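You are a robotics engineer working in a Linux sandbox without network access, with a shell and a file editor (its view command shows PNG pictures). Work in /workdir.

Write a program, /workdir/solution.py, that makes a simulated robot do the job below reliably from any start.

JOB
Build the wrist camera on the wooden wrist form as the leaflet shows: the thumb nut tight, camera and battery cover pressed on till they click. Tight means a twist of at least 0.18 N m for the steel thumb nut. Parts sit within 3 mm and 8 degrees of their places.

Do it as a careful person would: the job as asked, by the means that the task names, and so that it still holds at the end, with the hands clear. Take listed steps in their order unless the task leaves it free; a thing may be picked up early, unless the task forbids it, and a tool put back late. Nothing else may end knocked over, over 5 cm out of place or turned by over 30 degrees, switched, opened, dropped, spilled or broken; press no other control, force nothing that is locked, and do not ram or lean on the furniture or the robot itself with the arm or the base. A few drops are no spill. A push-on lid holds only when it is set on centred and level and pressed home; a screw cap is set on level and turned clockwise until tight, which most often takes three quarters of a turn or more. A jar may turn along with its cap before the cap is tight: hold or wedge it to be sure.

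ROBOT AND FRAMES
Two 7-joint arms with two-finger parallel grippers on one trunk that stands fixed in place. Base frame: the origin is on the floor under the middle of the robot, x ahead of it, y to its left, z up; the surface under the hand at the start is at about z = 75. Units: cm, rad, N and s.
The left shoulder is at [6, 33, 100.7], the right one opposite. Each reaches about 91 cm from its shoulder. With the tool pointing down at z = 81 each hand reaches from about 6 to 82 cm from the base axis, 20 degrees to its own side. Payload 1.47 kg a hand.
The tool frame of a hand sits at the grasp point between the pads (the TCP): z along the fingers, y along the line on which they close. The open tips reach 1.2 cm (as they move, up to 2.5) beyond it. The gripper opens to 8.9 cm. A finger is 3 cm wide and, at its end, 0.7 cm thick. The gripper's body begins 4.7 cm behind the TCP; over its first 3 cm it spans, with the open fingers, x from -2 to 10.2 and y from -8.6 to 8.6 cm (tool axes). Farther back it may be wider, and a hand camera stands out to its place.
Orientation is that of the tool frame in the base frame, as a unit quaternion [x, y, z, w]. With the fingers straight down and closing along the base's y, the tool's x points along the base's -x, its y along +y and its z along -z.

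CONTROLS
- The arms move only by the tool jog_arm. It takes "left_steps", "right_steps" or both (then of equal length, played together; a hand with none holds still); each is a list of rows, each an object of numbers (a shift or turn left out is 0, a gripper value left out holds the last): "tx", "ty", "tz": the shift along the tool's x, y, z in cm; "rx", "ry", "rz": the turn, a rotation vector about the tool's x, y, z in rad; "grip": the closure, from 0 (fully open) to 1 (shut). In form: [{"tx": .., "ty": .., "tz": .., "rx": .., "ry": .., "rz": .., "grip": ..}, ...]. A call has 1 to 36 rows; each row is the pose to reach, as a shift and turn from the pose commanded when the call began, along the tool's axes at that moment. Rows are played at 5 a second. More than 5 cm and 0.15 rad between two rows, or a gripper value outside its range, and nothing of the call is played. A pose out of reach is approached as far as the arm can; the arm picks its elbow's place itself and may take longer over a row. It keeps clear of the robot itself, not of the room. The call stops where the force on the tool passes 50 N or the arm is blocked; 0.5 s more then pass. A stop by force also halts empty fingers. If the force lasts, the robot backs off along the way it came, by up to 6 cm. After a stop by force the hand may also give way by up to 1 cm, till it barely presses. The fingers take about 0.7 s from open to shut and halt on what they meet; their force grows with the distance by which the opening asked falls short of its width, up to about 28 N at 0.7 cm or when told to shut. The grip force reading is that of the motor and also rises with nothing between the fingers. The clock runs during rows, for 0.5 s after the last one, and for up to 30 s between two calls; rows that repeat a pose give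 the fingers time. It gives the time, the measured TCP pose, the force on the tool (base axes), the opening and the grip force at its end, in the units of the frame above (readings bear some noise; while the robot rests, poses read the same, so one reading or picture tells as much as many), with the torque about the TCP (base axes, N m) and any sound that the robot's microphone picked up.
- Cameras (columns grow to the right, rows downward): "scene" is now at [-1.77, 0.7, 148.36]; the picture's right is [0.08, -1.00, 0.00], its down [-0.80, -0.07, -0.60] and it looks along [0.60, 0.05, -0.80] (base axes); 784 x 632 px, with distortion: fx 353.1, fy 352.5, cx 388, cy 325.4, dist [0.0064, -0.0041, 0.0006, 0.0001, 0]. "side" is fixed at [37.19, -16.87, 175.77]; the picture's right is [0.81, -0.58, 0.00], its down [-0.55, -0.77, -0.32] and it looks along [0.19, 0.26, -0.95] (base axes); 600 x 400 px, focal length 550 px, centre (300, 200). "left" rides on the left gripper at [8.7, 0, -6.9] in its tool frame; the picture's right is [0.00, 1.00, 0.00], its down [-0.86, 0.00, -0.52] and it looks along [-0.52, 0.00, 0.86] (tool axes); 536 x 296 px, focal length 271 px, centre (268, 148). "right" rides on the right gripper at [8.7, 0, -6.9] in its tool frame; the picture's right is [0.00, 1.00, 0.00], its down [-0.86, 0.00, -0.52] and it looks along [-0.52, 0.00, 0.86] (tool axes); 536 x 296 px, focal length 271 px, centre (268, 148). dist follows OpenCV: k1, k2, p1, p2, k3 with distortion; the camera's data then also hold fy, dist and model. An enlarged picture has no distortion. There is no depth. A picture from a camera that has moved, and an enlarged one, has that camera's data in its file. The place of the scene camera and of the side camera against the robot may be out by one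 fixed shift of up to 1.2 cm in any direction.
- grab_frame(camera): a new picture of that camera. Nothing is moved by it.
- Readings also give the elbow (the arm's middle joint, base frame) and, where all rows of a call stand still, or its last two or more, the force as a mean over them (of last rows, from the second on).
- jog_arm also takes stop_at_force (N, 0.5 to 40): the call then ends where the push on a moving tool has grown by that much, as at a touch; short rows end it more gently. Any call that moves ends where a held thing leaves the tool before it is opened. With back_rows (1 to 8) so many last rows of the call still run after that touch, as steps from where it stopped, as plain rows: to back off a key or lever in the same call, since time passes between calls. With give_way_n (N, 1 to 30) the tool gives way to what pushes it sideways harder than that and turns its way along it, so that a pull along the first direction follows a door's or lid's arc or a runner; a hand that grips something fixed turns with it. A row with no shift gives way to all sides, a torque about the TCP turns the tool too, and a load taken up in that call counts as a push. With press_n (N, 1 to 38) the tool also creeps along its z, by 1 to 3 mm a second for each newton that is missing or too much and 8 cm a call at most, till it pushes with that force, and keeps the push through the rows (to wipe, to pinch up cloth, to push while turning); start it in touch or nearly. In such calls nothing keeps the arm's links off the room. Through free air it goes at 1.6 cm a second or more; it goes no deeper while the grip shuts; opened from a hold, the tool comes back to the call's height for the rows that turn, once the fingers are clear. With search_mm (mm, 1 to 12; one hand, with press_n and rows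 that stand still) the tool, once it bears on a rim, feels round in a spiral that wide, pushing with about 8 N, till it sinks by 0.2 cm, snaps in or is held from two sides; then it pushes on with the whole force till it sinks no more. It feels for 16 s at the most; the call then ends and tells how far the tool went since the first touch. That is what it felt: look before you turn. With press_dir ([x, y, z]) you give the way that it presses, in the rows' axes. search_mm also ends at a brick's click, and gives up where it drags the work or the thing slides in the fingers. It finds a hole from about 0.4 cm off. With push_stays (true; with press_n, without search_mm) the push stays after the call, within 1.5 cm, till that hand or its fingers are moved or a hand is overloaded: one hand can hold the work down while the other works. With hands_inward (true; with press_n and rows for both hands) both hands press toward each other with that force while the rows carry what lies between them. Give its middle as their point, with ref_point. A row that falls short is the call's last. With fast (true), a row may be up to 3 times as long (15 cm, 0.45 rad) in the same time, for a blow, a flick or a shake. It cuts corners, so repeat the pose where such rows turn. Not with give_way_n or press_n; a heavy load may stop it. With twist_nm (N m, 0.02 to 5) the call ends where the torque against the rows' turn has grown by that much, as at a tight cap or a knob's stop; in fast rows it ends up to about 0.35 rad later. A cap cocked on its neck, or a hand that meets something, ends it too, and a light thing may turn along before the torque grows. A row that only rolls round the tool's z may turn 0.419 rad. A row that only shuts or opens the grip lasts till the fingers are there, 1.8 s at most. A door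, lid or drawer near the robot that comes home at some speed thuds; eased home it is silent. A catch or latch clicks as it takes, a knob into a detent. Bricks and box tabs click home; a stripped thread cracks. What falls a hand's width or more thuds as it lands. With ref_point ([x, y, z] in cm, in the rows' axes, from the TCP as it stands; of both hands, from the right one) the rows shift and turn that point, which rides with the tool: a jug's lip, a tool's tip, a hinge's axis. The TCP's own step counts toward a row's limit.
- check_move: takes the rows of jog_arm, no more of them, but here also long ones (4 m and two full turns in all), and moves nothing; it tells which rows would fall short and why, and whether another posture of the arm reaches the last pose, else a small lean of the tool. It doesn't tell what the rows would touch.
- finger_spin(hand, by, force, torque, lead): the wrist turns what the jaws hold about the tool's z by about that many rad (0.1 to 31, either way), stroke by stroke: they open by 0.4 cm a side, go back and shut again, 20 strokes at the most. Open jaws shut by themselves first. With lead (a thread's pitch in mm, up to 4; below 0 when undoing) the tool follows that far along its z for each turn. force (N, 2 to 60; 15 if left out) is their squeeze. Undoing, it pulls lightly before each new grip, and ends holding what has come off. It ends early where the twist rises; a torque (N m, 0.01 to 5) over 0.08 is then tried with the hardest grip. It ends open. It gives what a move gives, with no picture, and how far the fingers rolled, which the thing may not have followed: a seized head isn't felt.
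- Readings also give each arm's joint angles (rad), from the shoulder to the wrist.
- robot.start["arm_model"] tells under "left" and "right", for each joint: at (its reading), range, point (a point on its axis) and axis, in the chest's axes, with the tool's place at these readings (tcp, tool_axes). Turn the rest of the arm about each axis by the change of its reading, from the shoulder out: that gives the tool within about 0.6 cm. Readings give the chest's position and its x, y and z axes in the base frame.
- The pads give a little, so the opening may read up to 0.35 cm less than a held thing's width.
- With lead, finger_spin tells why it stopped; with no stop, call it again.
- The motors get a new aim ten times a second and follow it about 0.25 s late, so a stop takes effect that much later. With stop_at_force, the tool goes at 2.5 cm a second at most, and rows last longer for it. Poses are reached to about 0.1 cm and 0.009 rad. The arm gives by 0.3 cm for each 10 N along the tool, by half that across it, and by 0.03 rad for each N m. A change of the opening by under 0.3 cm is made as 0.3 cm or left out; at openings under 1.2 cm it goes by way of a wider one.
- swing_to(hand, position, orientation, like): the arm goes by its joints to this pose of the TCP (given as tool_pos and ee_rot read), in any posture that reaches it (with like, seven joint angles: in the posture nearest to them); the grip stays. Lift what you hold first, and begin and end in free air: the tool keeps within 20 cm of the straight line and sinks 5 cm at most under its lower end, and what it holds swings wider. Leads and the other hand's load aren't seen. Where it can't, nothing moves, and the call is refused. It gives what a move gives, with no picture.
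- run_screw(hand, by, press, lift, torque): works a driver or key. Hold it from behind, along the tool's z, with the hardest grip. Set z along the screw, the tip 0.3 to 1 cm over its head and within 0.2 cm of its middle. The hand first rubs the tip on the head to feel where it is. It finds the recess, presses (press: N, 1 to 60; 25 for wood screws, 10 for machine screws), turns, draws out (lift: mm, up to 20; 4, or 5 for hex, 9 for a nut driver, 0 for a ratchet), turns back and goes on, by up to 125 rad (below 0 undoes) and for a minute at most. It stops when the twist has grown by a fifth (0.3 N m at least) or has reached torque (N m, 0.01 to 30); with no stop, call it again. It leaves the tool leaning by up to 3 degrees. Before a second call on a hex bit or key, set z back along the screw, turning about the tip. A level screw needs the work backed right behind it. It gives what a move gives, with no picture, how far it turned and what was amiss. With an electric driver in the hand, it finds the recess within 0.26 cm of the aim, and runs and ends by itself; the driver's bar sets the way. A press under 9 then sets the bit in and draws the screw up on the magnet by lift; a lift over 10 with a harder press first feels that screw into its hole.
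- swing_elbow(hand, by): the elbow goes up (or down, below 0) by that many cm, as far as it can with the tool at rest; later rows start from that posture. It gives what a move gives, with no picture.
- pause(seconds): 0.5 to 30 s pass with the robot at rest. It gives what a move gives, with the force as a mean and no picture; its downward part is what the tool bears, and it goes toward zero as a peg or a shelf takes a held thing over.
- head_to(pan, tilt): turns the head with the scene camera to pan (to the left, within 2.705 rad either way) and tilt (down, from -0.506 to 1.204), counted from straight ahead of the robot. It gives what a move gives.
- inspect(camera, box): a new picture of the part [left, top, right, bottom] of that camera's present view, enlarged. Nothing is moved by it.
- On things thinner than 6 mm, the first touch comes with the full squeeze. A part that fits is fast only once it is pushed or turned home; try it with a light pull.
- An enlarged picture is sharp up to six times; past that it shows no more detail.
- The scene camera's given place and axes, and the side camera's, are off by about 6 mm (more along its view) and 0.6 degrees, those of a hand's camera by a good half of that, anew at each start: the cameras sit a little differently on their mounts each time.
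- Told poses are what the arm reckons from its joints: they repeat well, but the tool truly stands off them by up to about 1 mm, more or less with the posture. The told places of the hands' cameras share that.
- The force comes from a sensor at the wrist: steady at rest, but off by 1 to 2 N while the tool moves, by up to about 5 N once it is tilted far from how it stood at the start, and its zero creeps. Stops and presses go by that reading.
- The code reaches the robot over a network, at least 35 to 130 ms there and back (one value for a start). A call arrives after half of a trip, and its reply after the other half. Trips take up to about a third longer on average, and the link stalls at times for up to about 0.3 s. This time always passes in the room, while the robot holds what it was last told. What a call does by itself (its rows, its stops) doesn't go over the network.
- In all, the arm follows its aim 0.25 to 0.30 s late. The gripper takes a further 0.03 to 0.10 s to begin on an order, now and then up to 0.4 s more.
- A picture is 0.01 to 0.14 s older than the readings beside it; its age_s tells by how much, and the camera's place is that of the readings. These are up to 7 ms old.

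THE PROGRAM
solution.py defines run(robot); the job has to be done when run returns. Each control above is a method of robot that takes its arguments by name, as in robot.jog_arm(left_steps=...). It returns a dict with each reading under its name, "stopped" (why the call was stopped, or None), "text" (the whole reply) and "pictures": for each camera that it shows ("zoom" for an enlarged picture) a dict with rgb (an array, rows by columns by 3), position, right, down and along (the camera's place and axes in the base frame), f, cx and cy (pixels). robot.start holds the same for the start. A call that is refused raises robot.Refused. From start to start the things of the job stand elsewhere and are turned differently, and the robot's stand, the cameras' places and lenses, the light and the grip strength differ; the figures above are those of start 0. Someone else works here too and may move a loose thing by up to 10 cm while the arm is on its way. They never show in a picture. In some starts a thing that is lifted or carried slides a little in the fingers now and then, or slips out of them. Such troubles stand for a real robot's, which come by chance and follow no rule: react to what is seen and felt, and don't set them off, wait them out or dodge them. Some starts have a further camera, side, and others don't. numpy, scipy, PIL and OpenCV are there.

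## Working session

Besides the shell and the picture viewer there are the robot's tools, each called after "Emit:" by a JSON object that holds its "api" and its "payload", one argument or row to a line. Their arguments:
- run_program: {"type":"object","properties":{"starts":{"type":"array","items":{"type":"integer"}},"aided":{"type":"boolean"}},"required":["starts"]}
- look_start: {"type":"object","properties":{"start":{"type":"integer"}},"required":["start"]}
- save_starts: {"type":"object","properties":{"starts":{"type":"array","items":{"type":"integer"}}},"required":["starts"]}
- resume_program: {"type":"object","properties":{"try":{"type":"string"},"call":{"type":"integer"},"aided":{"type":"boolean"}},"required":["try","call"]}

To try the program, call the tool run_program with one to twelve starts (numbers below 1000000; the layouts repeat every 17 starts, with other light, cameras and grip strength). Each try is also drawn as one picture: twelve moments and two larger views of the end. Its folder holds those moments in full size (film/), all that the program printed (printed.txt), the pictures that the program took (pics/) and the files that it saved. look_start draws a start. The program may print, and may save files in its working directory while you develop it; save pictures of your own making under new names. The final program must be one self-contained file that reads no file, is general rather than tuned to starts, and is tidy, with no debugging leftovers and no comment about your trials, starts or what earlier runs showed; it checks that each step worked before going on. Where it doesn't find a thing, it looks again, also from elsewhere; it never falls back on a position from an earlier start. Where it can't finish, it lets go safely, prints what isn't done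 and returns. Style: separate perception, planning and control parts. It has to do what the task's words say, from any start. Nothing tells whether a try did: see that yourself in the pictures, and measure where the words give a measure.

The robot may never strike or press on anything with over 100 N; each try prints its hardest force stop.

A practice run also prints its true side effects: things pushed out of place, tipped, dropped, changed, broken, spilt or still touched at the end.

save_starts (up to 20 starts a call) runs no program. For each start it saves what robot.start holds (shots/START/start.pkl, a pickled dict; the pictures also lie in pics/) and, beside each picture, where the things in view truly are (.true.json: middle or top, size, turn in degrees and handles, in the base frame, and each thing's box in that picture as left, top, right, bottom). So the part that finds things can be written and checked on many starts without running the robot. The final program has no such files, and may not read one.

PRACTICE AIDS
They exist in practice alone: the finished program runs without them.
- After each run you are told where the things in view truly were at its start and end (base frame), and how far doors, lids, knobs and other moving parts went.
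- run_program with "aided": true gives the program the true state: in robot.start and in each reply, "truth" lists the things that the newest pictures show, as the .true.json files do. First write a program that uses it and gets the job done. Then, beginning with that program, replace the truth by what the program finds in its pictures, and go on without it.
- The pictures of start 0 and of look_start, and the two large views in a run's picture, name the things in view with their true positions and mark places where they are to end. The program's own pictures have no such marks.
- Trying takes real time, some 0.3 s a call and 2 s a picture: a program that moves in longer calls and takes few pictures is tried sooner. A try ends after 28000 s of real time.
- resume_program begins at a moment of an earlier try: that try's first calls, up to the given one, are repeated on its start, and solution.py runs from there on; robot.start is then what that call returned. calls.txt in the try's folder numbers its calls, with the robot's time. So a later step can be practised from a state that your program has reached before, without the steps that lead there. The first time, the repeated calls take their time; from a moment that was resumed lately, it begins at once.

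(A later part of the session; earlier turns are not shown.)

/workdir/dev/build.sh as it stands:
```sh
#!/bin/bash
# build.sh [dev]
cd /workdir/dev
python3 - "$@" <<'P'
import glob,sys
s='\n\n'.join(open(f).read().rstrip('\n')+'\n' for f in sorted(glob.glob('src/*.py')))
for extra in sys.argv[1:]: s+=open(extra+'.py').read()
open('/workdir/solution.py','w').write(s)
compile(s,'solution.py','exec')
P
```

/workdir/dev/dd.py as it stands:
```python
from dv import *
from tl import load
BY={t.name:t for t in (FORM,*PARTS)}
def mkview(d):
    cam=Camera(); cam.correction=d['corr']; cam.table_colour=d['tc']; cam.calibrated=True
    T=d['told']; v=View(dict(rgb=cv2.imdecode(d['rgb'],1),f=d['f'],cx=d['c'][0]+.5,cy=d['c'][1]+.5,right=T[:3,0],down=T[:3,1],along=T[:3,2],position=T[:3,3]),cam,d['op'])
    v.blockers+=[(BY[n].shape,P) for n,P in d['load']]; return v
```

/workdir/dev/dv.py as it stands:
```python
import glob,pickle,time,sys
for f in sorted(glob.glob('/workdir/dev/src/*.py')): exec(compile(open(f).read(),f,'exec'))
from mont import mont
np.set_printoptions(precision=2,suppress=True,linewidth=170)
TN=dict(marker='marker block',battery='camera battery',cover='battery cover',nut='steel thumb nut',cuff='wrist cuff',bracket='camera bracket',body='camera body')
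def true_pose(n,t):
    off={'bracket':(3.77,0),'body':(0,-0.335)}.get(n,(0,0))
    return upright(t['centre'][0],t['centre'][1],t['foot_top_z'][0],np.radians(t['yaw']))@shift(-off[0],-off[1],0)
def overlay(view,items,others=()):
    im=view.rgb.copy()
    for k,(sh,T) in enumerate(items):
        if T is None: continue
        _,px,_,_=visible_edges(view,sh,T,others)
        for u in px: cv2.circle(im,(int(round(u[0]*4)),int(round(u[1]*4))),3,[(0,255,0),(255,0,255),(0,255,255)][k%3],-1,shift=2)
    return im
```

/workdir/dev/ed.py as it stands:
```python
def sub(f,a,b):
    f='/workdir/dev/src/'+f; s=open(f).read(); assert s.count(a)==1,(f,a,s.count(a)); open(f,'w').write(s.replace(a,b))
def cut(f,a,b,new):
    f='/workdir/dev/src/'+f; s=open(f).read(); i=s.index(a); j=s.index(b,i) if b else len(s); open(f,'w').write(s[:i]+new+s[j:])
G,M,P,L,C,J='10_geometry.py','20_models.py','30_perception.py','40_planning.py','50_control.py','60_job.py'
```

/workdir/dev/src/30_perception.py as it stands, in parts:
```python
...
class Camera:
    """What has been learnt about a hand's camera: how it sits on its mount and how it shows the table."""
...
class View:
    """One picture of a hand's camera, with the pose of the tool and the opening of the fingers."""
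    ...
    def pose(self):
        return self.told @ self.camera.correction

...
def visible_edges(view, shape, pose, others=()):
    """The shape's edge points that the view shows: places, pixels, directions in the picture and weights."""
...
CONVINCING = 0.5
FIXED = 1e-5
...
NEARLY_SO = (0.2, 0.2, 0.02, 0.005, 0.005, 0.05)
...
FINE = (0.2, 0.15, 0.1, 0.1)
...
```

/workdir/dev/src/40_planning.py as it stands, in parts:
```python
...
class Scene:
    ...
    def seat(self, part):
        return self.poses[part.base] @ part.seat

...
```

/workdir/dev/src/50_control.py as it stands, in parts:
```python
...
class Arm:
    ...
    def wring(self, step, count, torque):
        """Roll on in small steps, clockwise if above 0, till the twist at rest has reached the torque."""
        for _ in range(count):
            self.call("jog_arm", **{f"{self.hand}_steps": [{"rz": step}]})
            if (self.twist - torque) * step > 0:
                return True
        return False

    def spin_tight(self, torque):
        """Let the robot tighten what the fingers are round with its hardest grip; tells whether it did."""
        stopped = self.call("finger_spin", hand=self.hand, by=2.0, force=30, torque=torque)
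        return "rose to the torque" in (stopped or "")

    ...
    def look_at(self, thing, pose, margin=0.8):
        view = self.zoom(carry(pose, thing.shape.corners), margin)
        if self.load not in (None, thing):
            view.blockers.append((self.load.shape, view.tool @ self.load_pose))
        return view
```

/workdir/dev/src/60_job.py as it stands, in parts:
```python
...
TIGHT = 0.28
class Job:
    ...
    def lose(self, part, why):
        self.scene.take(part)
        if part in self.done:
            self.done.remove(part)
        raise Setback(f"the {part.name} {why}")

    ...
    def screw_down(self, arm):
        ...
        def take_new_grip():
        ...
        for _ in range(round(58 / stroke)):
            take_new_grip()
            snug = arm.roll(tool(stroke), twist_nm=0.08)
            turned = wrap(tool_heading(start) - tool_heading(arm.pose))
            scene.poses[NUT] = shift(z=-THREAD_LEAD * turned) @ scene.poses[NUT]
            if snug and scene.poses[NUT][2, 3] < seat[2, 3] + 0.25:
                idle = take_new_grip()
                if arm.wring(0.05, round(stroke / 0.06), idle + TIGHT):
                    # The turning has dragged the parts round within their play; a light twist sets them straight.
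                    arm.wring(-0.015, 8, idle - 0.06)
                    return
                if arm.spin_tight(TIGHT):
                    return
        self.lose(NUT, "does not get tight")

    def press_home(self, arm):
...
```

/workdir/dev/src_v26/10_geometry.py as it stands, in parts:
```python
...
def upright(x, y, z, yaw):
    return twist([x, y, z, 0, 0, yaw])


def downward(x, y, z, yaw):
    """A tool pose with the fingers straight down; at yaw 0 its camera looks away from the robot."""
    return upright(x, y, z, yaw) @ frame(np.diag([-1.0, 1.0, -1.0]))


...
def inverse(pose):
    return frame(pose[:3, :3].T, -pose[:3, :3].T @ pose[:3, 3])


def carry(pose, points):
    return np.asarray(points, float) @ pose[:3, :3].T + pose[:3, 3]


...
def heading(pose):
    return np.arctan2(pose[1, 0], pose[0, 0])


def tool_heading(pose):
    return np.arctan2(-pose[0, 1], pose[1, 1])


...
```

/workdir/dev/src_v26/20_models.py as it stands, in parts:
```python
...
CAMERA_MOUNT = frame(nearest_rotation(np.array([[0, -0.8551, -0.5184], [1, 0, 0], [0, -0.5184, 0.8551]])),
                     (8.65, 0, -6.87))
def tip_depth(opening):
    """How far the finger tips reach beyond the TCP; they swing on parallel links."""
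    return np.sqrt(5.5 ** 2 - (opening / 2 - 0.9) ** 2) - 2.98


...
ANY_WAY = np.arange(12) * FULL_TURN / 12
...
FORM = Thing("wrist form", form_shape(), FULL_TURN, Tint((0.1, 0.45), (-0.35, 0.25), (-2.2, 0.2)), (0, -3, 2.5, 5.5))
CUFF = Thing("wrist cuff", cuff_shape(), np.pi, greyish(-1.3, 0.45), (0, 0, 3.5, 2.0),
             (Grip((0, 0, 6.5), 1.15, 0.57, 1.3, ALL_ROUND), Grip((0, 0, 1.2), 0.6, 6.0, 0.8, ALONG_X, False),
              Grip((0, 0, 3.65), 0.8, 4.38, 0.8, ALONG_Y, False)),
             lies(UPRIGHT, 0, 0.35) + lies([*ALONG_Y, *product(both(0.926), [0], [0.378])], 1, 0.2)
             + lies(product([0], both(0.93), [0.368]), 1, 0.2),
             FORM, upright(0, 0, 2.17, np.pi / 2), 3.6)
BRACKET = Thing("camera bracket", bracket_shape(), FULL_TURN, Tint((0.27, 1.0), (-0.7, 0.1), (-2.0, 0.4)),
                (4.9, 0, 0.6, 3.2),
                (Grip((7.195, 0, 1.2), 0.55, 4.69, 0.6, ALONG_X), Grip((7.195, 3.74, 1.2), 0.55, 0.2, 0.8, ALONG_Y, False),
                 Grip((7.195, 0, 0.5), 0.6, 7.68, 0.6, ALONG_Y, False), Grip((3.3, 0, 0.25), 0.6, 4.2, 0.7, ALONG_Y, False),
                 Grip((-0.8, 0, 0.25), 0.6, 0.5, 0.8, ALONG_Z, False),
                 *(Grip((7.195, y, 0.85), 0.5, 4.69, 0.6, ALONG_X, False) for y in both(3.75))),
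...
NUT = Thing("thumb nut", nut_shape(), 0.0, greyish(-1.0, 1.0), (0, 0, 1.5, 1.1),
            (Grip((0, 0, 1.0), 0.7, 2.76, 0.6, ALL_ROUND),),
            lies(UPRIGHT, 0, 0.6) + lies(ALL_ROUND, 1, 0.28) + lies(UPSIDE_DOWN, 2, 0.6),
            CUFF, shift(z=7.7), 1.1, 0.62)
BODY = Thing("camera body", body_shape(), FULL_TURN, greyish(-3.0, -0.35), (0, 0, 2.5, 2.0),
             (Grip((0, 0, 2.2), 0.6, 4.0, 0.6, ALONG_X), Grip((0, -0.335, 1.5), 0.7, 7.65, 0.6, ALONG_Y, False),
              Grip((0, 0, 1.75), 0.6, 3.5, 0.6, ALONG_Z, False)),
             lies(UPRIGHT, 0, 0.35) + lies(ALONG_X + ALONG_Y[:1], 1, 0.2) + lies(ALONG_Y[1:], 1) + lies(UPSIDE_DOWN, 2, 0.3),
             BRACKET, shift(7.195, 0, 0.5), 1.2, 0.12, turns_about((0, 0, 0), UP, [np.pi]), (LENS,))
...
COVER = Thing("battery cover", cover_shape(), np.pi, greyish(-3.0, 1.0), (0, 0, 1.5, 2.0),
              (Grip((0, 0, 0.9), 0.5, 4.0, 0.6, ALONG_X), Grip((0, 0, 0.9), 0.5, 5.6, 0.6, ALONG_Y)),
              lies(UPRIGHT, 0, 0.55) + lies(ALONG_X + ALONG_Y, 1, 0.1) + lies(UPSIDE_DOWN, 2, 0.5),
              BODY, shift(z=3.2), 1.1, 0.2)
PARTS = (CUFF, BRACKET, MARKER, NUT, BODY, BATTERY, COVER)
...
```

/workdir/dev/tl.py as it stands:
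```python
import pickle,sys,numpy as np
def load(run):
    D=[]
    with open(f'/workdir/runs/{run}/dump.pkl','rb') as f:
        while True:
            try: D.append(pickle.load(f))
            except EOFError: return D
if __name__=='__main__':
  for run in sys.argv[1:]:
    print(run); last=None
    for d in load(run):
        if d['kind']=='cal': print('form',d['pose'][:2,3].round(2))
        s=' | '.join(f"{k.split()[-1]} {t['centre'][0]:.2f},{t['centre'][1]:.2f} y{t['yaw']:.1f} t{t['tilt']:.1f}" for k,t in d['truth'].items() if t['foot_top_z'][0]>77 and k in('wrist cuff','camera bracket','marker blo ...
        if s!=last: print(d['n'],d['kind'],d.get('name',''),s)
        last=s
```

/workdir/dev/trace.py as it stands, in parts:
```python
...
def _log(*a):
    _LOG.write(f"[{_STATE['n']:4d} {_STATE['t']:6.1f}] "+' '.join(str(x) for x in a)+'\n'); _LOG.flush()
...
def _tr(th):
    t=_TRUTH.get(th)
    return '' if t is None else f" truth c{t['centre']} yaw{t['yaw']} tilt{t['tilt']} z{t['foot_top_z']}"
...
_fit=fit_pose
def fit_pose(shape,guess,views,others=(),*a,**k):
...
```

Emit:
{"api": "resume_program", "payload": {
  "try": "027_start49",
  "call": 299,
  "aided": true
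}}

```text
start 49: the program ran to its end; ended at 429 s after 87 calls; force stops 0; side effects: wc nut is still touched; picture: runs/029_start49/film.png
truly, at the start (base frame, cm): wrist cuff middle [44.2, -4.8, 79.4], turned -109.0 degrees; camera bracket middle [65.2, 27.1, 75.8], turned -5.0 degrees; marker block middle [60.6, 15.9, 76.6], turned 161.0 degrees; camera battery middle [74.7, -25.2, 76.3], turned -28.0 degrees; steel thumb nut middle [45.5, 17.7, 75.7], turned 76.0 degrees; camera body middle [68.7, -6.3, 76.7], turned -166.0 degrees; battery cover middle [59.7, -19.4, 75.8], turned -171.0 degrees; memory stick middle [40.0, 60.9, 77.4], turned -90.0 degrees; drive card middle [40.0, 57.3, 77.1], turned 0.0 degrees; cooler fan middle [28.5, 60.0, 75.6], turned -100.0 degrees; card holder middle [40.0, 63.5, 76.0], turned -90.0 degrees; heat sink middle [28.5, 70.0, 76.0], turned -84.0 degrees; black thumb nut middle [50.0, 58.5, 75.7], turned 90.0 degrees; black thumb nut middle [55.5, 58.5, 75.7], turned 90.0 degrees; charging box lid middle [62.5, -39.5, 76.7], turned 0.0 degrees; main board middle [31.5, 85.0, 77.5], turned -90.0 degrees
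truly, at the end (base frame, cm): wrist cuff middle [58.5, 2.0, 81.6], turned -92.0 degrees; camera bracket middle [58.5, -1.8, 82.0], turned -91.0 degrees; marker block middle [58.5, 2.1, 83.3], turned 89.0 degrees; camera battery middle [74.7, -25.2, 76.3], turned -28.0 degrees; steel thumb nut middle [58.5, 2.0, 85.6], turned 170.0 degrees; camera body middle [68.7, -6.3, 76.7], turned -166.0 degrees; battery cover middle [59.7, -19.4, 75.8], turned -171.0 degrees; leaflet middle [86.0, 8.5, 88.3], turned -88.0 degrees; charging box lid middle [62.5, -39.5, 76.7], turned 0.0 degrees
0.15  -2.0(0.56/0.18)  -0.7(0.82/0.42)  -0.5(0.69/0.36) [-91.0, -91.0, 89.0, -178.0]
 0.050 tool -16.4 M  0.18  -1.8(0.57/0.18)  -0.7(0.80/0.40)  -0.7(0.69/0.35) [-91.0, -91.0, 89.0, 180.0]
 0.050 tool -19.5 M  0.20  -0.1(0.59/0.18)  -0.7(0.83/0.39)  -0.7(0.71/0.35) [-91.0, -91.0, 89.0, 176.0]
 0.050 tool -22.0 M  0.24   0.0(0.60/0.18)  -0.7(0.85/0.39)  -0.8(0.72/0.34) [-91.0, -91.0, 89.0, 174.0]
 0.050 tool -24.9 M  0.28  -0.3(0.62/0.17)  -0.8(0.87/0.37)  -1.4(0.72/0.34) [-92.0, -91.0, 89.0, 171.0]
-0.015 tool -24.9 M  0.06  -0.2(0.64/0.17)  -0.6(0.88/0.37)  -1.3(0.71/0.34) [-91.0, -91.0, 89.0, 171.0]
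-0.015 tool -24.1 M -0.02  -0.2(0.59/0.17)   0.2(0.87/0.37)  -0.4(0.69/0.34) [-91.0, -90.0, 90.0, 172.0]
-0.015 tool -22.8 M -0.02   0.6(0.51/0.17)   1.5(0.87/0.38)   1.4(0.72/0.34) [-89.0, -89.0, 91.0, 173.0]
-0.015 tool -22.4 M -0.06   1.0(0.48/0.17)   1.9(0.87/0.37)   1.7(0.72/0.34) [-89.0, -88.0, 92.0, 174.0]
-0.015 tool -21.5 M -0.21   2.5(0.55/0.18)   2.2(0.87/0.38)   2.0(0.74/0.34) [-89.0, -88.0, 92.0, 174.0]
-0.015 tool -20.8 M -0.22   2.4(0.46/0.18)   2.3(0.86/0.38)   2.1(0.72/0.34) [-89.0, -88.0, 92.0, 174.0]
-0.015 tool -20.1 M -0.24   1.8(0.53/0.18)   2.3(0.86/0.38)   2.1(0.72/0.33) [-88.0, -88.0, 92.0, 175.0]
-0.015 tool -19.1 M -0.27   2.4(0.53/0.18)   2.3(0.85/0.38)   2.2(0.72/0.34) [-88.0, -88.0, 92.0, 175.0]
-0.015 tool -18.3 M -0.23   2.3(0.47/0.18)   2.3(0.84/0.39)   2.2(0.71/0.34) [-88.0, -88.0, 92.0, 176.0]
 0.015 tool -18.7 M  0.00   0.7(0.49/0.18)   1.8(0.85/0.39)   1.6(0.70/0.34) [-89.0, -88.0, 92.0, 176.0]
 0.015 tool -19.6 M  0.00   2.1(0.52/0.18)   1.0(0.85/0.39)   0.9(0.70/0.34) [-90.0, -89.0, 91.0, 175.0]
 0.015 tool -20.4 M -0.01  -0.1(0.58/0.18)   0.2(0.85/0.39)  -0.1(0.70/0.34) [-91.0, -90.0, 90.0, 174.0]
 0.015 tool -21.2 M  0.10  -0.2(0.58/0.18)  -0.7(0.84/0.39)  -0.8(0.71/0.34) [-91.0, -91.0, 89.0, 173.0]
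 0.015 tool -21.8 M  0.21  -0.3(0.56/0.18)  -0.7(0.84/0.39)  -0.6(0.70/0.34) [-91.0, -91.0, 89.0, 173.0]
 0.015 tool -22.5 M  0.24   2.4(0.51/0.17)  -0.7(0.86/0.38)  -0.6(0.72/0.33) [-91.0, -91.0, 89.0, 173.0]
 0.015 tool -23.4 M  0.27  -0.3(0.63/0.17)  -0.8(0.87/0.37)  -1.2(0.71/0.34) [-92.0, -91.0, 89.0, 172.0]
 0.015 tool -24.0 M  0.27  -0.5(0.62/0.17)  -0.8(0.87/0.37)  -1.4(0.69/0.34) [-92.0, -91.0, 89.0, 172.0]
 0.015 tool -24.9 M  0.29   2.4(0.50/0.17)  -0.8(0.87/0.37)  -1.0(0.72/0.33) [-92.0, -91.0, 89.0, 171.0]
 0.015 tool -25.7 M  0.29  -1.2(0.57/0.17)  -0.8(0.87/0.36)  -1.4(0.71/0.33) [-92.0, -91.0, 89.0, 170.0]
```

```bash
cd /workdir/dev; cat > vis.py <<'E'
from dd import *
F=upright(60,0,75,0); P={FORM:F}
for t in PARTS[:4]: P[t]=P[t.base]@t.seat
g=NUT.grips[0]; h=g.point[2]-g.depth+tip_depth(g.width)
for yaw in ANY_WAY:
    tool=P[NUT]@downward(0,0,h,yaw); T=tool@CAMERA_MOUNT
    v=View(dict(rgb=np.zeros((296,536,3),np.uint8),f=271,cx=268,cy=148,right=T[:3,0],down=T[:3,1],along=T[:3,2],position=T[:3,3]),Camera(),2.7)
    pts,_,_,w=visible_edges(v,BRACKET.shape,P[BRACKET],[(t.shape,p) for t,p in P.items() if t is not BRACKET])
    r=np.linalg.norm(pts[:,:2]-F[:2,3],axis=1)
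    print(round(np.degrees(tool_heading(tool))),round(w.sum()/BRACKET.shape.weights.sum(),2),round(float(np.sqrt((w*r*r).sum()))))
E
python3 vis.py
```

```text
90 0.26 77
120 0.38 106
150 0.47 128
180 0.45 128
-150 0.3 104
-120 0.26 94
-90 0.09 63
-60 0.27 97
-30 0.31 108
0 0.46 129
30 0.47 129
60 0.37 104
```

```bash
cd /workdir/dev; python3 - <<'E'
from ed import *
sub(J,'''                    # The turning has dragged the parts round within their play; a light twist sets them straight.
                    arm.wring(-0.015, 8, idle - 0.06)
                    return
                if arm.spin_tight(TIGHT):
                    return
        self.lose(NUT, "does not get tight")
''','''                    return self.straighten(arm, idle)
                if arm.spin_tight(TIGHT):
                    return self.straighten(arm, take_new_grip())
        self.lose(NUT, "does not get tight")

    def straighten(self, arm, idle):
        """Tightening drags the clamped parts round within the cuff's play. Turn them back by the nut till the
        bracket's tray is in line with the form, with too little twist to undo it."""
        straight, others = self.scene.poses[FORM] @ CUFF.seat @ BRACKET.seat, self.scene.others(BRACKET)
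        for _ in range(8):
            view = arm.look_at(BRACKET, straight)
            fit = max((fit_pose(BRACKET.shape, straight @ upright(0, 0, 0, yaw), [view], others, NEARLY_SO, FINE)
                       for yaw in np.linspace(-0.06, 0.06, 7)), key=lambda fit: fit.support)
            aside = carry(inverse(straight) @ fit.pose, BODY.seat[:3, 3])[1]
            way = np.sign(aside)
            if fit.support < CONVINCING or abs(aside) < 0.06 or arm.wring(0.012 * way, 1, idle + 0.06 * way):
                break
''')
E
python3 - <<'E'
s=open('/workdir/dev/trace.py').read()
s+='''
_st=Job.straighten
def _straighten(s,arm,idle):
    _log('straighten begins',round(idle,2),round(arm.twist,2),_tr(BRACKET)); _st(s,arm,idle)
    st=s.scene.poses[FORM]@CUFF.seat@BRACKET.seat; v=arm.look_at(BRACKET,st)
    f=max((_fit(BRACKET.shape,st@upright(0,0,0,y),[v],s.scene.others(BRACKET),NEARLY_SO,FINE) for y in np.linspace(-.06,.06,7)),key=lambda f:f.support)
    _log('straighten ends M',round(arm.twist,2),'aside',round(carry(inverse(st)@f.pose,BODY.seat[:3,3])[1],2),f'sup {f.support:.2f}/{f.seen:.2f}',_tr(BRACKET))
Job.straighten=_straighten
'''
open('/workdir/dev/trace.py','w').write(s)
E
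./build.sh trace
```

```text
(no output)
```

Emit:
{"api": "run_program", "payload": {
  "starts": [34,35,36,38,40,42],
  "aided": true
}}

```text
start 34: the program ran to its end; ended at 1012 s after 677 calls; force stops 0; side effects: none; picture: runs/030_start34/film.png
truly, at the start (base frame, cm): wrist cuff middle [48.8, 1.7, 79.4], turned -91.0 degrees; camera bracket middle [43.7, 13.6, 75.8], turned 172.0 degrees; marker block middle [53.5, 31.6, 76.6], turned 98.0 degrees; camera battery middle [48.0, -6.7, 76.3], turned -105.0 degrees; steel thumb nut middle [69.3, -9.6, 75.7], turned -105.0 degrees; camera body middle [65.1, 14.2, 76.7], turned 159.0 degrees; battery cover middle [65.5, -28.0, 75.8], turned 135.0 degrees; charging box lid middle [62.5, -39.5, 76.7], turned 0.0 degrees
truly, at the end (base frame, cm): wrist cuff middle [58.5, 2.0, 81.6], turned -89.0 degrees; camera bracket middle [58.5, -1.8, 82.0], turned -90.0 degrees; marker block middle [58.5, 2.0, 83.3], turned 90.0 degrees; camera battery middle [58.5, -5.2, 84.6], turned 90.0 degrees; steel thumb nut middle [58.5, 2.0, 85.6], turned 114.0 degrees; camera body middle [58.1, -5.2, 83.4], turned -90.0 degrees; battery cover middle [58.5, -5.2, 85.7], turned -90.0 degrees; drive card middle [40.0, 57.3, 77.1], turned 0.0 degrees; cooler fan middle [28.5, 60.0, 75.6], turned -100.0 degrees; memory stick middle [40.0, 60.9, 77.4], turned -90.0 degrees; card holder middle [40.0, 63.5, 76.0], turned -90.0 degrees; black thumb nut middle [50.0, 58.5, 75.7], turned 90.0 degrees; heat sink middle [28.5, 70.0, 76.0], turned -84.0 degrees; charging box lid middle [62.5, -39.5, 76.7], turned 0.0 degrees; black thumb nut middle [55.5, 58.5, 75.7], turned 90.0 degrees
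Setback: the camera bracket no longer lies where it did.
Setback: the camera body slipped out of the fingers.
Setback: the camera body slipped out of the fingers.
The wrist camera is built.

start 35: the program ran to its end; ended at 672 s after 497 calls; force stops 0; side effects: none; picture: runs/030_start35/film.png
truly, at the start (base frame, cm): wrist cuff middle [40.0, 14.6, 79.4], turned -58.0 degrees; camera bracket middle [67.2, 31.0, 75.8], turned -96.0 degrees; marker block middle [50.3, 29.0, 76.6], turned -104.0 degrees; camera battery middle [65.0, 9.4, 76.3], turned 51.0 degrees; steel thumb nut middle [61.4, -15.5, 75.7], turned 74.0 degrees; camera body middle [39.9, -18.2, 76.7], turned -122.0 degrees; battery cover middle [50.8, -11.9, 75.8], turned -140.0 degrees
truly, at the end (base frame, cm): wrist cuff middle [58.5, 2.0, 81.6], turned -89.0 degrees; camera bracket middle [58.5, -1.8, 82.0], turned -90.0 degrees; marker block middle [58.5, 2.0, 83.3], turned -90.0 degrees; camera battery middle [58.4, -5.2, 84.6], turned 90.0 degrees; steel thumb nut middle [58.5, 2.0, 85.6], turned 145.0 degrees; camera body middle [58.1, -5.2, 83.4], turned -90.0 degrees; battery cover middle [58.5, -5.2, 85.7], turned 89.0 degrees; drive card middle [40.0, 57.3, 77.1], turned 0.0 degrees; cooler fan middle [28.5, 60.0, 75.6], turned -100.0 degrees; memory stick middle [40.0, 60.9, 77.4], turned -90.0 degrees; card holder middle [40.0, 63.5, 76.0], turned -90.0 degrees; black thumb nut middle [50.0, 58.5, 75.7], turned 90.0 degrees; heat sink middle [28.5, 70.0, 76.0], turned -84.0 degrees; charging box lid middle [62.5, -39.5, 76.7], turned 0.0 degrees; black thumb nut middle [55.5, 58.5, 75.7], turned 90.0 degrees
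Setback: the thumb nut no longer lies where it did.
The wrist camera is built.

start 36: the program ran to its end; ended at 615 s after 471 calls; force stops 0; side effects: none; picture: runs/030_start36/film.png
truly, at the start (base frame, cm): wrist cuff middle [69.2, 22.0, 79.4], turned -29.0 degrees; camera bracket middle [74.5, 7.0, 75.8], turned -81.0 degrees; marker block middle [70.2, 37.4, 76.6], turned -148.0 degrees; camera battery middle [48.3, 19.7, 76.3], turned -65.0 degrees; steel thumb nut middle [51.3, -11.0, 75.7], turned -169.0 degrees; camera body middle [61.4, -8.4, 76.7], turned -118.0 degrees; battery cover middle [63.9, -23.9, 75.8], turned -44.0 degrees; cooler fan middle [33.5, 65.0, 75.6], turned -100.0 degrees; memory stick middle [45.0, 65.9, 77.4], turned -90.0 degrees; drive card middle [45.0, 62.3, 77.1], turned 0.0 degrees; heat sink middle [33.5, 75.0, 76.0], turned -84.0 degrees; card holder middle [45.0, 68.5, 76.0], turned -90.0 degrees; black thumb nut middle [55.0, 63.5, 75.7], turned 90.0 degrees; black thumb nut middle [60.5, 63.5, 75.7], turned 90.0 degrees; main board middle [36.5, 90.0, 77.5], turned -90.0 degrees
truly, at the end (base frame, cm): wrist cuff middle [63.6, 7.0, 81.6], turned 91.0 degrees; camera bracket middle [63.7, 3.2, 82.0], turned -88.0 degrees; marker block middle [63.6, 7.0, 83.3], turned -88.0 degrees; camera battery middle [63.8, -0.2, 84.6], turned -89.0 degrees; steel thumb nut middle [63.6, 7.0, 85.6], turned -158.0 degrees; camera body middle [63.5, -0.2, 83.4], turned -89.0 degrees; battery cover middle [63.8, -0.2, 85.7], turned -89.0 degrees; drive card middle [45.0, 62.3, 77.1], turned 0.0 degrees; cooler fan middle [33.5, 65.0, 75.6], turned -100.0 degrees; memory stick middle [45.0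, 65.9, 77.4], turned -90.0 degrees; card holder middle [45.0, 68.5, 76.0], turned -90.0 degrees
The wrist camera is built.

start 38: the program ran to its end; ended at 648 s after 456 calls; force stops 0; side effects: none; picture: runs/030_start38/film.png
truly, at the start (base frame, cm): wrist cuff middle [51.1, -0.5, 79.4], turned -153.0 degrees; camera bracket middle [68.8, 13.7, 75.8], turned -91.0 degrees; marker block middle [59.1, 11.7, 76.6], turned -50.0 degrees; camera battery middle [44.1, -28.7, 76.3], turned -122.0 degrees; steel thumb nut middle [66.0, -32.1, 75.7], turned -49.0 degrees; camera body middle [63.0, 1.2, 76.7], turned 138.0 degrees; battery cover middle [43.9, -15.4, 75.8], turned -81.0 degrees; charging box lid middle [67.5, -49.5, 76.7], turned 0.0 degrees
truly, at the end (base frame, cm): wrist cuff middle [63.6, -8.0, 81.6], turned 90.0 degrees; camera bracket middle [63.7, -11.7, 82.0], turned -89.0 degrees; marker block middle [63.6, -8.0, 83.3], turned -89.0 degrees; camera battery middle [63.8, -15.2, 84.6], turned 91.0 degrees; steel thumb nut middle [63.6, -8.0, 85.6], turned -160.0 degrees; camera body middle [63.4, -15.1, 83.4], turned -89.0 degrees; battery cover middle [63.7, -15.1, 85.7], turned 91.0 degrees; cooler fan middle [33.5, 50.0, 75.6], turned -100.0 degrees; drive card middle [45.0, 47.3, 77.1], turned 0.0 degrees; memory stick middle [45.0, 50.9, 77.4], turned -90.0 degrees; card holder middle [45.0, 53.5, 76.0], turned -90.0 degrees; heat sink middle [33.5, 60.0, 76.0], turned -84.0 degrees; black thumb nut middle [55.0, 48.5, 75.7], turned 90.0 degrees; black thumb nut middle [60.5, 48.5, 75.7], turned 90.0 degrees
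The wrist camera is built.

start 40: the program ran to its end; ended at 633 s after 482 calls; force stops 0; side effects: none; picture: runs/030_start40/film.png
truly, at the start (base frame, cm): wrist cuff middle [71.5, -20.9, 79.4], turned 141.0 degrees; camera bracket middle [43.0, 4.7, 75.8], turned -129.0 degrees; marker block middle [49.2, 15.8, 76.6], turned -179.0 degrees; camera battery middle [52.1, -28.7, 76.3], turned -92.0 degrees; steel thumb nut middle [71.9, -31.6, 75.7], turned 101.0 degrees; camera body middle [48.1, -8.5, 76.7], turned 83.0 degrees; battery cover middle [56.8, -17.4, 75.8], turned -58.0 degrees
truly, at the end (base frame, cm): wrist cuff middle [58.5, -3.0, 81.6], turned 91.0 degrees; camera bracket middle [58.6, -6.8, 82.0], turned -90.0 degrees; marker block middle [58.5, -3.0, 83.3], turned 90.0 degrees; camera battery middle [58.6, -10.2, 84.6], turned 91.0 degrees; steel thumb nut middle [58.5, -3.0, 85.6], turned -134.0 degrees; camera body middle [58.3, -10.2, 83.4], turned -90.0 degrees; battery cover middle [58.6, -10.2, 85.7], turned 91.0 degrees; drive card middle [40.0, 52.3, 77.1], turned 0.0 degrees; cooler fan middle [28.5, 55.0, 75.6], turned -100.0 degrees; memory stick middle [40.0, 55.9, 77.4], turned -90.0 degrees; card holder middle [40.0, 58.5, 76.0], turned -90.0 degrees; black thumb nut middle [50.0, 53.5, 75.7], turned 90.0 degrees; heat sink middle [28.5, 65.0, 76.0], turned -84.0 degrees; black thumb nut middle [55.5, 53.5, 75.7], turned 90.0 degrees; charging box lid middle [62.5, -44.5, 76.7], turned 0.0 degrees
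The wrist camera is built.

start 42: the program ran to its end; ended at 768 s after 554 calls; force stops 0; side effects: none; picture: runs/030_start42/film.png
truly, at the start (base frame, cm): wrist cuff middle [52.3, 10.2, 79.4], turned -97.0 degrees; camera bracket middle [66.0, 31.8, 75.8], turned -129.0 degrees; marker block middle [52.2, 37.6, 76.6], turned 101.0 degrees; camera battery middle [58.2, -8.9, 76.3], turned 37.0 degrees; steel thumb nut middle [65.8, 19.7, 75.7], turned -48.0 degrees; camera body middle [73.5, -1.6, 76.7], turned 80.0 degrees; battery cover middle [66.1, -19.6, 75.8], turned 3.0 degrees; charging box middle [62.0, -52.0, 79.1], turned -90.0 degrees; drive card middle [45.0, 67.3, 77.1], turned 0.0 degrees
truly, at the end (base frame, cm): wrist cuff middle [63.5, 12.0, 81.6], turned -89.0 degrees; camera bracket middle [63.5, 8.2, 82.0], turned -90.0 degrees; marker block middle [63.5, 12.0, 83.3], turned 90.0 degrees; camera battery middle [63.6, 4.8, 84.6], turned -90.0 degrees; steel thumb nut middle [63.5, 12.0, 85.6], turned 19.0 degrees; camera body middle [63.2, 4.8, 83.4], turned -90.0 degrees; battery cover middle [63.5, 4.8, 85.7], turned 90.0 degrees; drive card middle [45.0, 67.3, 77.1], turned 0.0 degrees; cooler fan middle [33.5, 70.0, 75.6], turned -100.0 degrees; charging box middle [62.0, -52.0, 79.1], turned -90.0 degrees
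Setback: the wrist cuff slipped out of the fingers.
Setback: the camera bracket has moved.
Setback: the thumb nut has moved.
Setback: the battery has moved.
The wrist camera is built.
```

```bash
cd /workdir/dev; for r in 030_start{34,35,36,38,40,42}; do echo == $r; grep -h "straighten" ../runs/$r/log.txt | cut -c1-125; grep -h "assembly" ../runs/$r/log.txt | sed -E 's/ov\[[0-9, ]+\] //; s/\[ *([0-9]+) +[0-9.]+\] assembly/\1/; s/ s[0-9.]+\/[0-9.]+//g; s/ tilt0.0\)//' | cut -c1-112 | grep "block" | sed -n '2,4p'; done; grep -h "SETBACK\|locate.*has\|fit.locate" ../runs/030_start42/log.txt | grep -B2 "SETBACK" | cut -c1-210
```

```text
== 030_start34
[ 410  536.6] straighten begins -0.02 0.27  truth c[58.3, -1.8, 82.0] yaw-93.0 tilt0 z[81.2, 82.9]
[ 422  541.8] straighten ends M -0.04 aside -0.01 sup 0.78/0.34  truth c[58.5, -1.7, 82.1] yaw-90.0 tilt0 z[81.2, 82.9]
293 (58.52,2.07,74.95 yaw0.3 0.79 cuff [0.019 0.022] 89.4 | bracket [0.028 0.007] -90.4 | block [0.032 0.001] 89
429 (58.49,2.02,74.95 yaw0.1 0.71 cuff [0.005 0.029] 89.6 | bracket [0.028 0.007] -90.4 | block [ 0.013 -0.004] 
438 (58.46,1.98,74.97 yaw0.0 0.75 cuff [0.023 0.009] 89.6 | bracket [ 0.031 -0.006] -90.5 | block [ 0.001 -0.007
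== 030_start35
[ 346  491.0] straighten begins 0.0 0.32  truth c[58.3, -1.8, 82.1] yaw-93.0 tilt0 z[81.2, 83.0]
[ 357  496.3] straighten ends M -0.11 aside -0.06 sup 0.72/0.37  truth c[58.5, -1.8, 82.1] yaw-91.0 tilt1 z[81.2, 83.0]
198 (58.58,2.13,74.87 yaw-0.4 0.55 cuff [-0.125  0.026] 90.1 | bracket [-0.08  -0.098] -90.2 | block [-0.2    0.
235 (58.49,2.10,74.90 yaw-0.6 0.74 cuff [-0.146  0.018] 90.2 | bracket [-0.108 -0.085] -90.1 | block [-0.181  0.
363 (58.54,2.16,74.93 yaw-1.1 0.63 cuff [-0.125  0.025] 90.2 | bracket [-0.056 -0.031] -90.9 | block [-0.146  0.
== 030_start36
[ 355  459.5] straighten begins -0.02 0.27  truth c[63.5, 3.2, 82.0] yaw-91.0 tilt0 z[81.2, 82.9]
[ 357  459.5] straighten ends M 0.27 aside -0.03 sup 0.84/0.40  truth c[63.5, 3.2, 82.0] yaw-91.0 tilt0 z[81.2, 82.9]
243 (63.45,6.90,74.99 yaw-0.1 0.78 cuff [-0.026  0.022] 90.7 | bracket [0.01  0.063] -88.9 | block [ 0.052 -0.00
363 (63.44,6.93,74.95 yaw-0.3 0.76 cuff [-0.035  0.026] 90.5 | bracket [0.013 0.063] -88.9 | block [ 0.053 -0.01
372 (63.46,6.93,74.99 yaw-0.9 0.73 cuff [-0.005  0.048] 89.9 | bracket [0.05  0.028] -89.4 | block [0.056 0.008]
== 030_start38
[ 334  485.4] straighten begins -0.01 0.29  truth c[63.5, -11.7, 82.0] yaw-91.0 tilt0 z[81.2, 82.9]
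[ 338  486.5] straighten ends M 0.07 aside -0.03 sup 0.72/0.27  truth c[63.5, -11.7, 82.0] yaw-91.0 tilt0 z[81.2, 82.9]
220 (63.38,-8.07,74.93 yaw0.3 0.78 cuff [-0.044  0.029] 89.9 | bracket [0.017 0.072] -90.3 | block [-0.041 -0.03
344 (63.44,-7.99,74.94 yaw-0.3 0.80 cuff [-0.027  0.025] 89.6 | bracket [0.    0.041] -90.2 | block [-0.038 -0.0
352 (63.38,-7.99,74.94 yaw-0.1 0.75 cuff [-0.025  0.044] 89.1 | bracket [-0.004  0.034] -90.3 | block [-0.047 -0
== 030_start40
[ 339  441.0] straighten begins -0.01 0.29  truth c[58.4, -6.8, 82.0] yaw-92.0 tilt0 z[81.2, 82.9]
[ 349  445.6] straighten ends M -0.03 aside 0.01 sup 0.73/0.24  truth c[58.5, -6.8, 82.0] yaw-90.0 tilt0 z[81.2, 82.9]
218 (58.42,-3.03,74.94 yaw0.2 0.70 cuff [-0.023 -0.007] 90.2 | bracket [-0.005 -0.032] -89.7 | block [-0.077 -0.
356 (58.47,-3.04,74.93 yaw0.1 0.79 cuff [-0.01  -0.005] 90.6 | bracket [-0.007 -0.032] -89.7 | block [-0.072 -0.
364 (58.46,-3.05,74.97 yaw-0.1 0.81 cuff [-0.026 -0.014] 91.0 | bracket [-0.02  -0.048] -89.8 | block [-0.057 -0
== 030_start42
[ 398  547.1] straighten begins 0.02 0.39  truth c[63.3, 8.2, 82.0] yaw-93.0 tilt0 z[81.2, 82.9]
[ 408  551.2] straighten ends M 0.01 aside -0.01 sup 0.61/0.37  truth c[63.4, 8.2, 82.0] yaw-90.0 tilt0 z[81.2, 82.9]
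271 (63.59,12.03,75.00 yaw0.6 0.72 cuff [-0.019 -0.012] 89.3 | bracket [0.028 0.021] -89.8 | block [0.004 0.015]
283 (63.55,12.08,74.98 yaw0.6 0.71 cuff [ 0.001 -0.034] 89.5 | bracket [0.047 0.038] -90.2 | block [-0.     0.02
414 (63.52,11.97,74.92 yaw0.4 0.65 cuff [ 0.001 -0.026] 89.4 | bracket [0.001 0.043] -90.4 | block [-0.009 -0.01
[ 111  117.7] fit[locate] ov3 wrist cuff (52.33,10.12,75.00 yaw83.0 tilt0.0) sup 0.80 seen 0.57 moved [-0.255 -0.008 -0.001  0.    -0.    -0.   ]  truth c[52.3, 10.2, 79.4] yaw-97.0 tilt0 z[75.0, 83.8]
[ 113  119.0] fit[locate] ov4 wrist cuff (52.37,10.16,75.00 yaw83.1 tilt0.0) sup 0.79 seen 0.58 moved [ 0.044 -0.032 -0.001 -0.     0.     0.002]  truth c[52.3, 10.2, 79.4] yaw-97.0 tilt0 z[75.0, 83.8]
[ 121  129.3] SETBACK in insert the wrist cuff slipped out of the fingers
--
[ 160  199.3] fit[locate] ov16 wrist cuff (53.18,8.03,75.00 yaw85.1 tilt0.0) sup 0.77 seen 0.49 moved [-0.104 -0.042 -0.001 -0.    -0.    -0.006]  truth c[53.1, 8.1, 79.4] yaw-95.0 tilt0 z[75.0, 83.8]
[ 192  240.9] fit[locate] ov28 camera bracket (67.62,35.16,75.00 yaw-128.4 tilt0.0) sup 0.27 seen 0.66 moved [-0.222  0.158  0.001  0.    -0.    -0.007]  truth c[66.0, 31.8, 75.8] yaw-129.0 tilt0 z[75.0, 76.7]
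[ 192  240.9] SETBACK in locate the camera bracket has moved
--
[ 242  319.5] fit[locate] ov46 marker block (52.33,37.49,75.00 yaw101.1 tilt0.0) sup 0.87 seen 0.41 moved [ 0.042 -0.036 -0.002  0.    -0.    -0.   ]  truth c[52.2, 37.6, 76.6] yaw101.0 tilt0 z[75.0, 78.2]
[ 275  364.5] fit[locate] ov58 thumb nut (64.98,20.02,75.00 yaw-0.1 tilt0.0) sup 0.30 seen 0.45 moved [-0.089  0.001 -0.     0.     0.     0.   ]  truth c[65.8, 19.7, 75.7] yaw-48.0 tilt0 z[75.0, 76.5]
[ 275  364.5] SETBACK in locate the thumb nut has moved
--
[ 448  610.0] fit[locate] ov82 camera body (51.17,-2.75,74.99 yaw-0.8 tilt0.0) sup 0.74 seen 0.52 moved [-0.03  -0.05  -0.004  0.    -0.     0.001]  truth c[51.1, -3.1, 76.7] yaw-1.0 tilt0 z[75.0, 78.5]
[ 481  657.5] fit[locate] ov94 battery (58.14,-10.12,75.00 yaw127.5 tilt0.0) sup 0.38 seen 0.57 moved [-0.042  0.238 -0.     0.    -0.     0.009]  truth c[58.2, -8.9, 76.3] yaw37.0 tilt0 z[75.0, 77.7]
[ 481  657.5] SETBACK in locate the battery has moved
```

```bash
cd /workdir/dev; grep -h "\] found\|calibrate" ../runs/030_start42/log.txt | sed -E 's/ tilt0.0\)//; s/ tilt0 z.*//' | cut -c1-140; echo; grep -h "held ov.*body\|fit.inspect.*body\|fit.inspect.*battery\|assembly" ../runs/030_start38/log.txt | tail -14 | sed -E 's/ov\[[0-9, ]+\] //; s/ s[0-9.]+\/[0-9.]+//g; s/ tilt0.0\)//; s/\| block.*//; s/ (moved|slid) \[[^]]*\]//' | cut -c1-150
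```

```text
[  18   24.4] found wrist form (63.12,12.08,75.13 yaw0.1 tilt0.2) 
[  29   40.2] calibrate (63.56,11.99,75.01 yaw0.5 sup 0.75 [-0.147 -0.037  0.567 -0.007 -0.001 -0.009]
[  42   65.8] calibrate (63.41,12.09,74.98 yaw0.8 sup 0.79 [ 0.059 -0.003 -0.761  0.009  0.004 -0.011]
[  99  102.0] found wrist cuff (52.35,10.38,75.00 yaw83.0  truth c[52.3, 10.2, 79.4] yaw-97.0
[  99  102.0] found camera bracket (67.36,35.08,75.00 yaw-128.0  truth c[66.0, 31.8, 75.8] yaw-129.0
[  99  102.0] found marker block (52.07,37.50,75.00 yaw101.0  truth c[52.2, 37.6, 76.6] yaw101.0
[  99  102.0] found thumb nut (65.06,20.02,75.00 yaw-0.1  truth c[65.8, 19.7, 75.7] yaw-48.0
[  99  102.0] found camera body (73.26,-1.41,75.00 yaw79.9  truth c[73.5, -1.6, 76.7] yaw80.0
[  99  102.0] found battery (58.30,-9.94,75.00 yaw126.9  truth c[58.2, -8.9, 76.3] yaw37.0
[  99  102.0] found battery cover (66.34,-19.16,75.00 yaw3.3  truth c[66.1, -19.6, 75.8] yaw3.0

[ 364  517.8] held ov64 camera body (62.77,1.05,76.93 yaw138.1 sup 0.79   truth c[63.0, 1.2, 78.7] yaw138.0 tilt0 z[76.9, 80.4]
[ 367  524.2] held ov65 camera body (63.32,-15.20,84.27 yaw-90.8 tilt0.3) sup 0.84   truth c[63.2, -15.2, 86.0] yaw-91.0 tilt0 z[84.3, 87.8]
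[ 369  525.8] held ov66 camera body (63.29,-15.22,83.45 yaw-90.2 tilt0.3) sup 0.85   truth c[63.2, -15.2, 85.2] yaw-90.0 tilt0 z[83.4, 87.0]
[ 371  528.9] held ov67 camera body (63.35,-15.11,82.56 yaw-90.2 tilt0.2) sup 0.87   truth c[63.2, -15.1, 84.3] yaw-90.0 tilt0 z[82.6, 86.1]
[ 373  530.3] held ov68 camera body (63.39,-15.10,83.15 yaw-90.2 tilt0.2) sup 0.86   truth c[63.2, -15.1, 84.9] yaw-90.0 tilt0 z[83.2, 86.7]
[ 375  534.4] held ov69 camera body (63.34,-15.13,81.81 yaw-90.2 tilt0.2) sup 0.85   truth c[63.2, -15.1, 83.6] yaw-90.0 tilt0 z[81.8, 85.3]
[ 383  544.3] assembly (63.39,-7.98,74.97 yaw0.4 0.66 cuff [-0.06  0.04] 89.3 | bracket [-0.056  0.038] -89.7 
[ 383  544.3] fit[inspect] ov72 camera body (63.57,-15.12,81.64 yaw-89.4 tilt0.4) sup 0.87 seen 1.35  truth c[63.3, -15.1, 83.4] yaw-90.0 tilt0 z[81.7
[ 391  552.5] assembly (63.45,-7.97,74.93 yaw0.3 0.64 cuff [-0.06  0.04] 89.3 | bracket [-0.019  0.046] -89.5 
[ 418  593.5] assembly (63.42,-8.04,74.92 yaw0.1 0.88 cuff [-0.06  0.04] 89.3 | bracket [-0.04   0.048] -89.5 
[ 418  593.5] fit[inspect] ov85 battery (63.48,-15.23,83.19 yaw-89.2 tilt0.3) sup 0.96 seen 1.00  truth c[63.6, -15.2, 84.6] yaw91.0 tilt0 z[83.3, 86.
[ 426  600.2] assembly (63.41,-8.02,74.96 yaw0.2 0.87 cuff [-0.06  0.04] 89.3 | bracket [-0.062  0.048] -89.5 
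[ 454  642.0] assembly (63.54,-8.01,74.90 yaw0.0 0.60 cuff [-0.06  0.04] 89.3 | bracket [-0.096  0.069] -89.2 
[ 454  642.0] fit[inspect] ov98 battery cover (63.66,-15.13,84.81 yaw-89.1 tilt0.1) sup 0.87 seen 1.24  truth c[63.7, -15.1, 85.7] yaw91.0 tilt0 z[84.
```

```bash
cd /workdir/dev; cat > fa.py <<'E'
from dd import *
import os
def one(run):
    D=load(run); cal=[d for d in D if d['kind']=='cal']; H={d['views'][0]['corr'].round(4).tobytes():heading(d['pose']) for d in cal}
    out=run+' cal '+' '.join(f"{np.degrees(h):.1f}" for h in H.values())
    for d in [d for d in D if d['kind']=='assembly'][-1:]:
        V=[mkview(v) for v in d['views']]; P={BY[k]:p for k,p in d['poses'].items()}
        if COVER not in P: continue
        h=H[d['views'][0]['corr'].round(4).tobytes()]
        f=fit_pose(FORM.shape,P[FORM],V,[(t.shape,p) for t,p in P.items() if t is not FORM],(0.05,0.05,FIXED,FIXED,FIXED,0.02),FINE)
        c=P[COVER][:3,3]; tr=d['truth']; fx=round((tr['wrist cuff']['centre'][0]-.5)/5-.6)*5+3.5
        L=lambda F:carry(inverse(F),c)[0]
        out+=f" | hand {np.degrees(h):.1f} whole {np.degrees(heading(P[FORM])):.1f} alone {np.degrees(heading(f.pose)):.1f} seen {f.seen:.2f} | whole {L(P[FORM]):.2f} alone {L(f.pose):.2f} whole+h {L(upright(*P[FORM][:3,3],h)):.2f} alone+h {L(upright(*f.pose[:3,3],h)):.2f} true {tr['battery cover']['centre'][0]-fx:.1f}"
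    return out
for r in sorted(os.listdir('/workdir/runs')):
    if r[:3] in('024','027','030') : print(one(r))
E
OMP_NUM_THREADS=1 python3 fa.py
```

```text
024_start0 cal -0.2 -0.1
024_start1 cal -0.0 0.1 | hand -0.0 whole 0.6 alone -0.2 seen 0.09 | whole 0.21 alone 0.28 whole+h 0.29 alone+h 0.26 true 0.4
024_start2 cal 0.3 0.2 | hand 0.2 whole 0.4 alone 0.2 seen 0.20 | whole 0.11 alone 0.12 whole+h 0.13 alone+h 0.13 true 0.1
024_start4 cal 0.2 -0.1 | hand -0.1 whole -0.1 alone -0.1 seen 0.10 | whole -0.20 alone -0.20 whole+h -0.20 alone+h -0.19 true -0.2
027_start37 cal 0.1 0.1 | hand 0.1 whole 0.1 alone -0.1 seen 0.16 | whole 0.02 alone 0.07 whole+h 0.02 alone+h 0.03 true 0.0
027_start39 cal 0.2 0.1 | hand 0.1 whole 0.1 alone 0.0 seen 0.09 | whole -0.01 alone -0.01 whole+h -0.02 alone+h -0.02 true 0.0
027_start41 cal 0.6 0.4 | hand 0.4 whole 0.6 alone 0.0 seen 0.08 | whole 0.11 alone 0.19 whole+h 0.14 alone+h 0.14 true 0.2
027_start48 cal -0.3 -0.2 | hand -0.2 whole 0.5 alone -0.1 seen 0.20 | whole 0.20 alone 0.29 whole+h 0.29 alone+h 0.30 true 0.3
027_start49 cal 0.3 0.2 | hand 0.2 whole 1.2 alone 0.5 seen 0.16 | whole 0.11 alone 0.23 whole+h 0.23 alone+h 0.27 true 0.3
027_start50 cal -0.0 0.0 | hand 0.0 whole -0.3 alone 0.2 seen 0.10 | whole 0.10 alone 0.06 whole+h 0.06 alone+h 0.08 true 0.0
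030_start34 cal 0.1 0.3 | hand 0.3 whole 0.4 alone 0.2 seen 0.20 | whole -0.02 alone -0.00 whole+h -0.01 alone+h -0.01 true 0.0
030_start35 cal 0.1 -0.5 | hand 0.1 whole 0.0 alone -0.1 seen 0.09 | whole -0.10 alone -0.06 whole+h -0.11 alone+h -0.08 true 0.0
030_start36 cal -0.0 0.2 | hand 0.2 whole 0.2 alone -0.2 seen 0.09 | whole 0.20 alone 0.27 whole+h 0.20 alone+h 0.23 true 0.3
030_start38 cal 0.3 0.2 | hand 0.2 whole 0.0 alone -0.5 seen 0.09 | whole 0.11 alone 0.17 whole+h 0.09 alone+h 0.09 true 0.2
030_start40 cal -0.3 0.2 | hand 0.2 whole 0.3 alone 0.2 seen 0.15 | whole 0.02 alone 0.10 whole+h 0.04 alone+h 0.09 true 0.1
030_start42 cal 0.5 0.8 | hand 0.8 whole 1.3 alone 1.1 seen 0.14 | whole -0.04 alone -0.01 whole+h 0.01 alone+h 0.02 true 0.0
```

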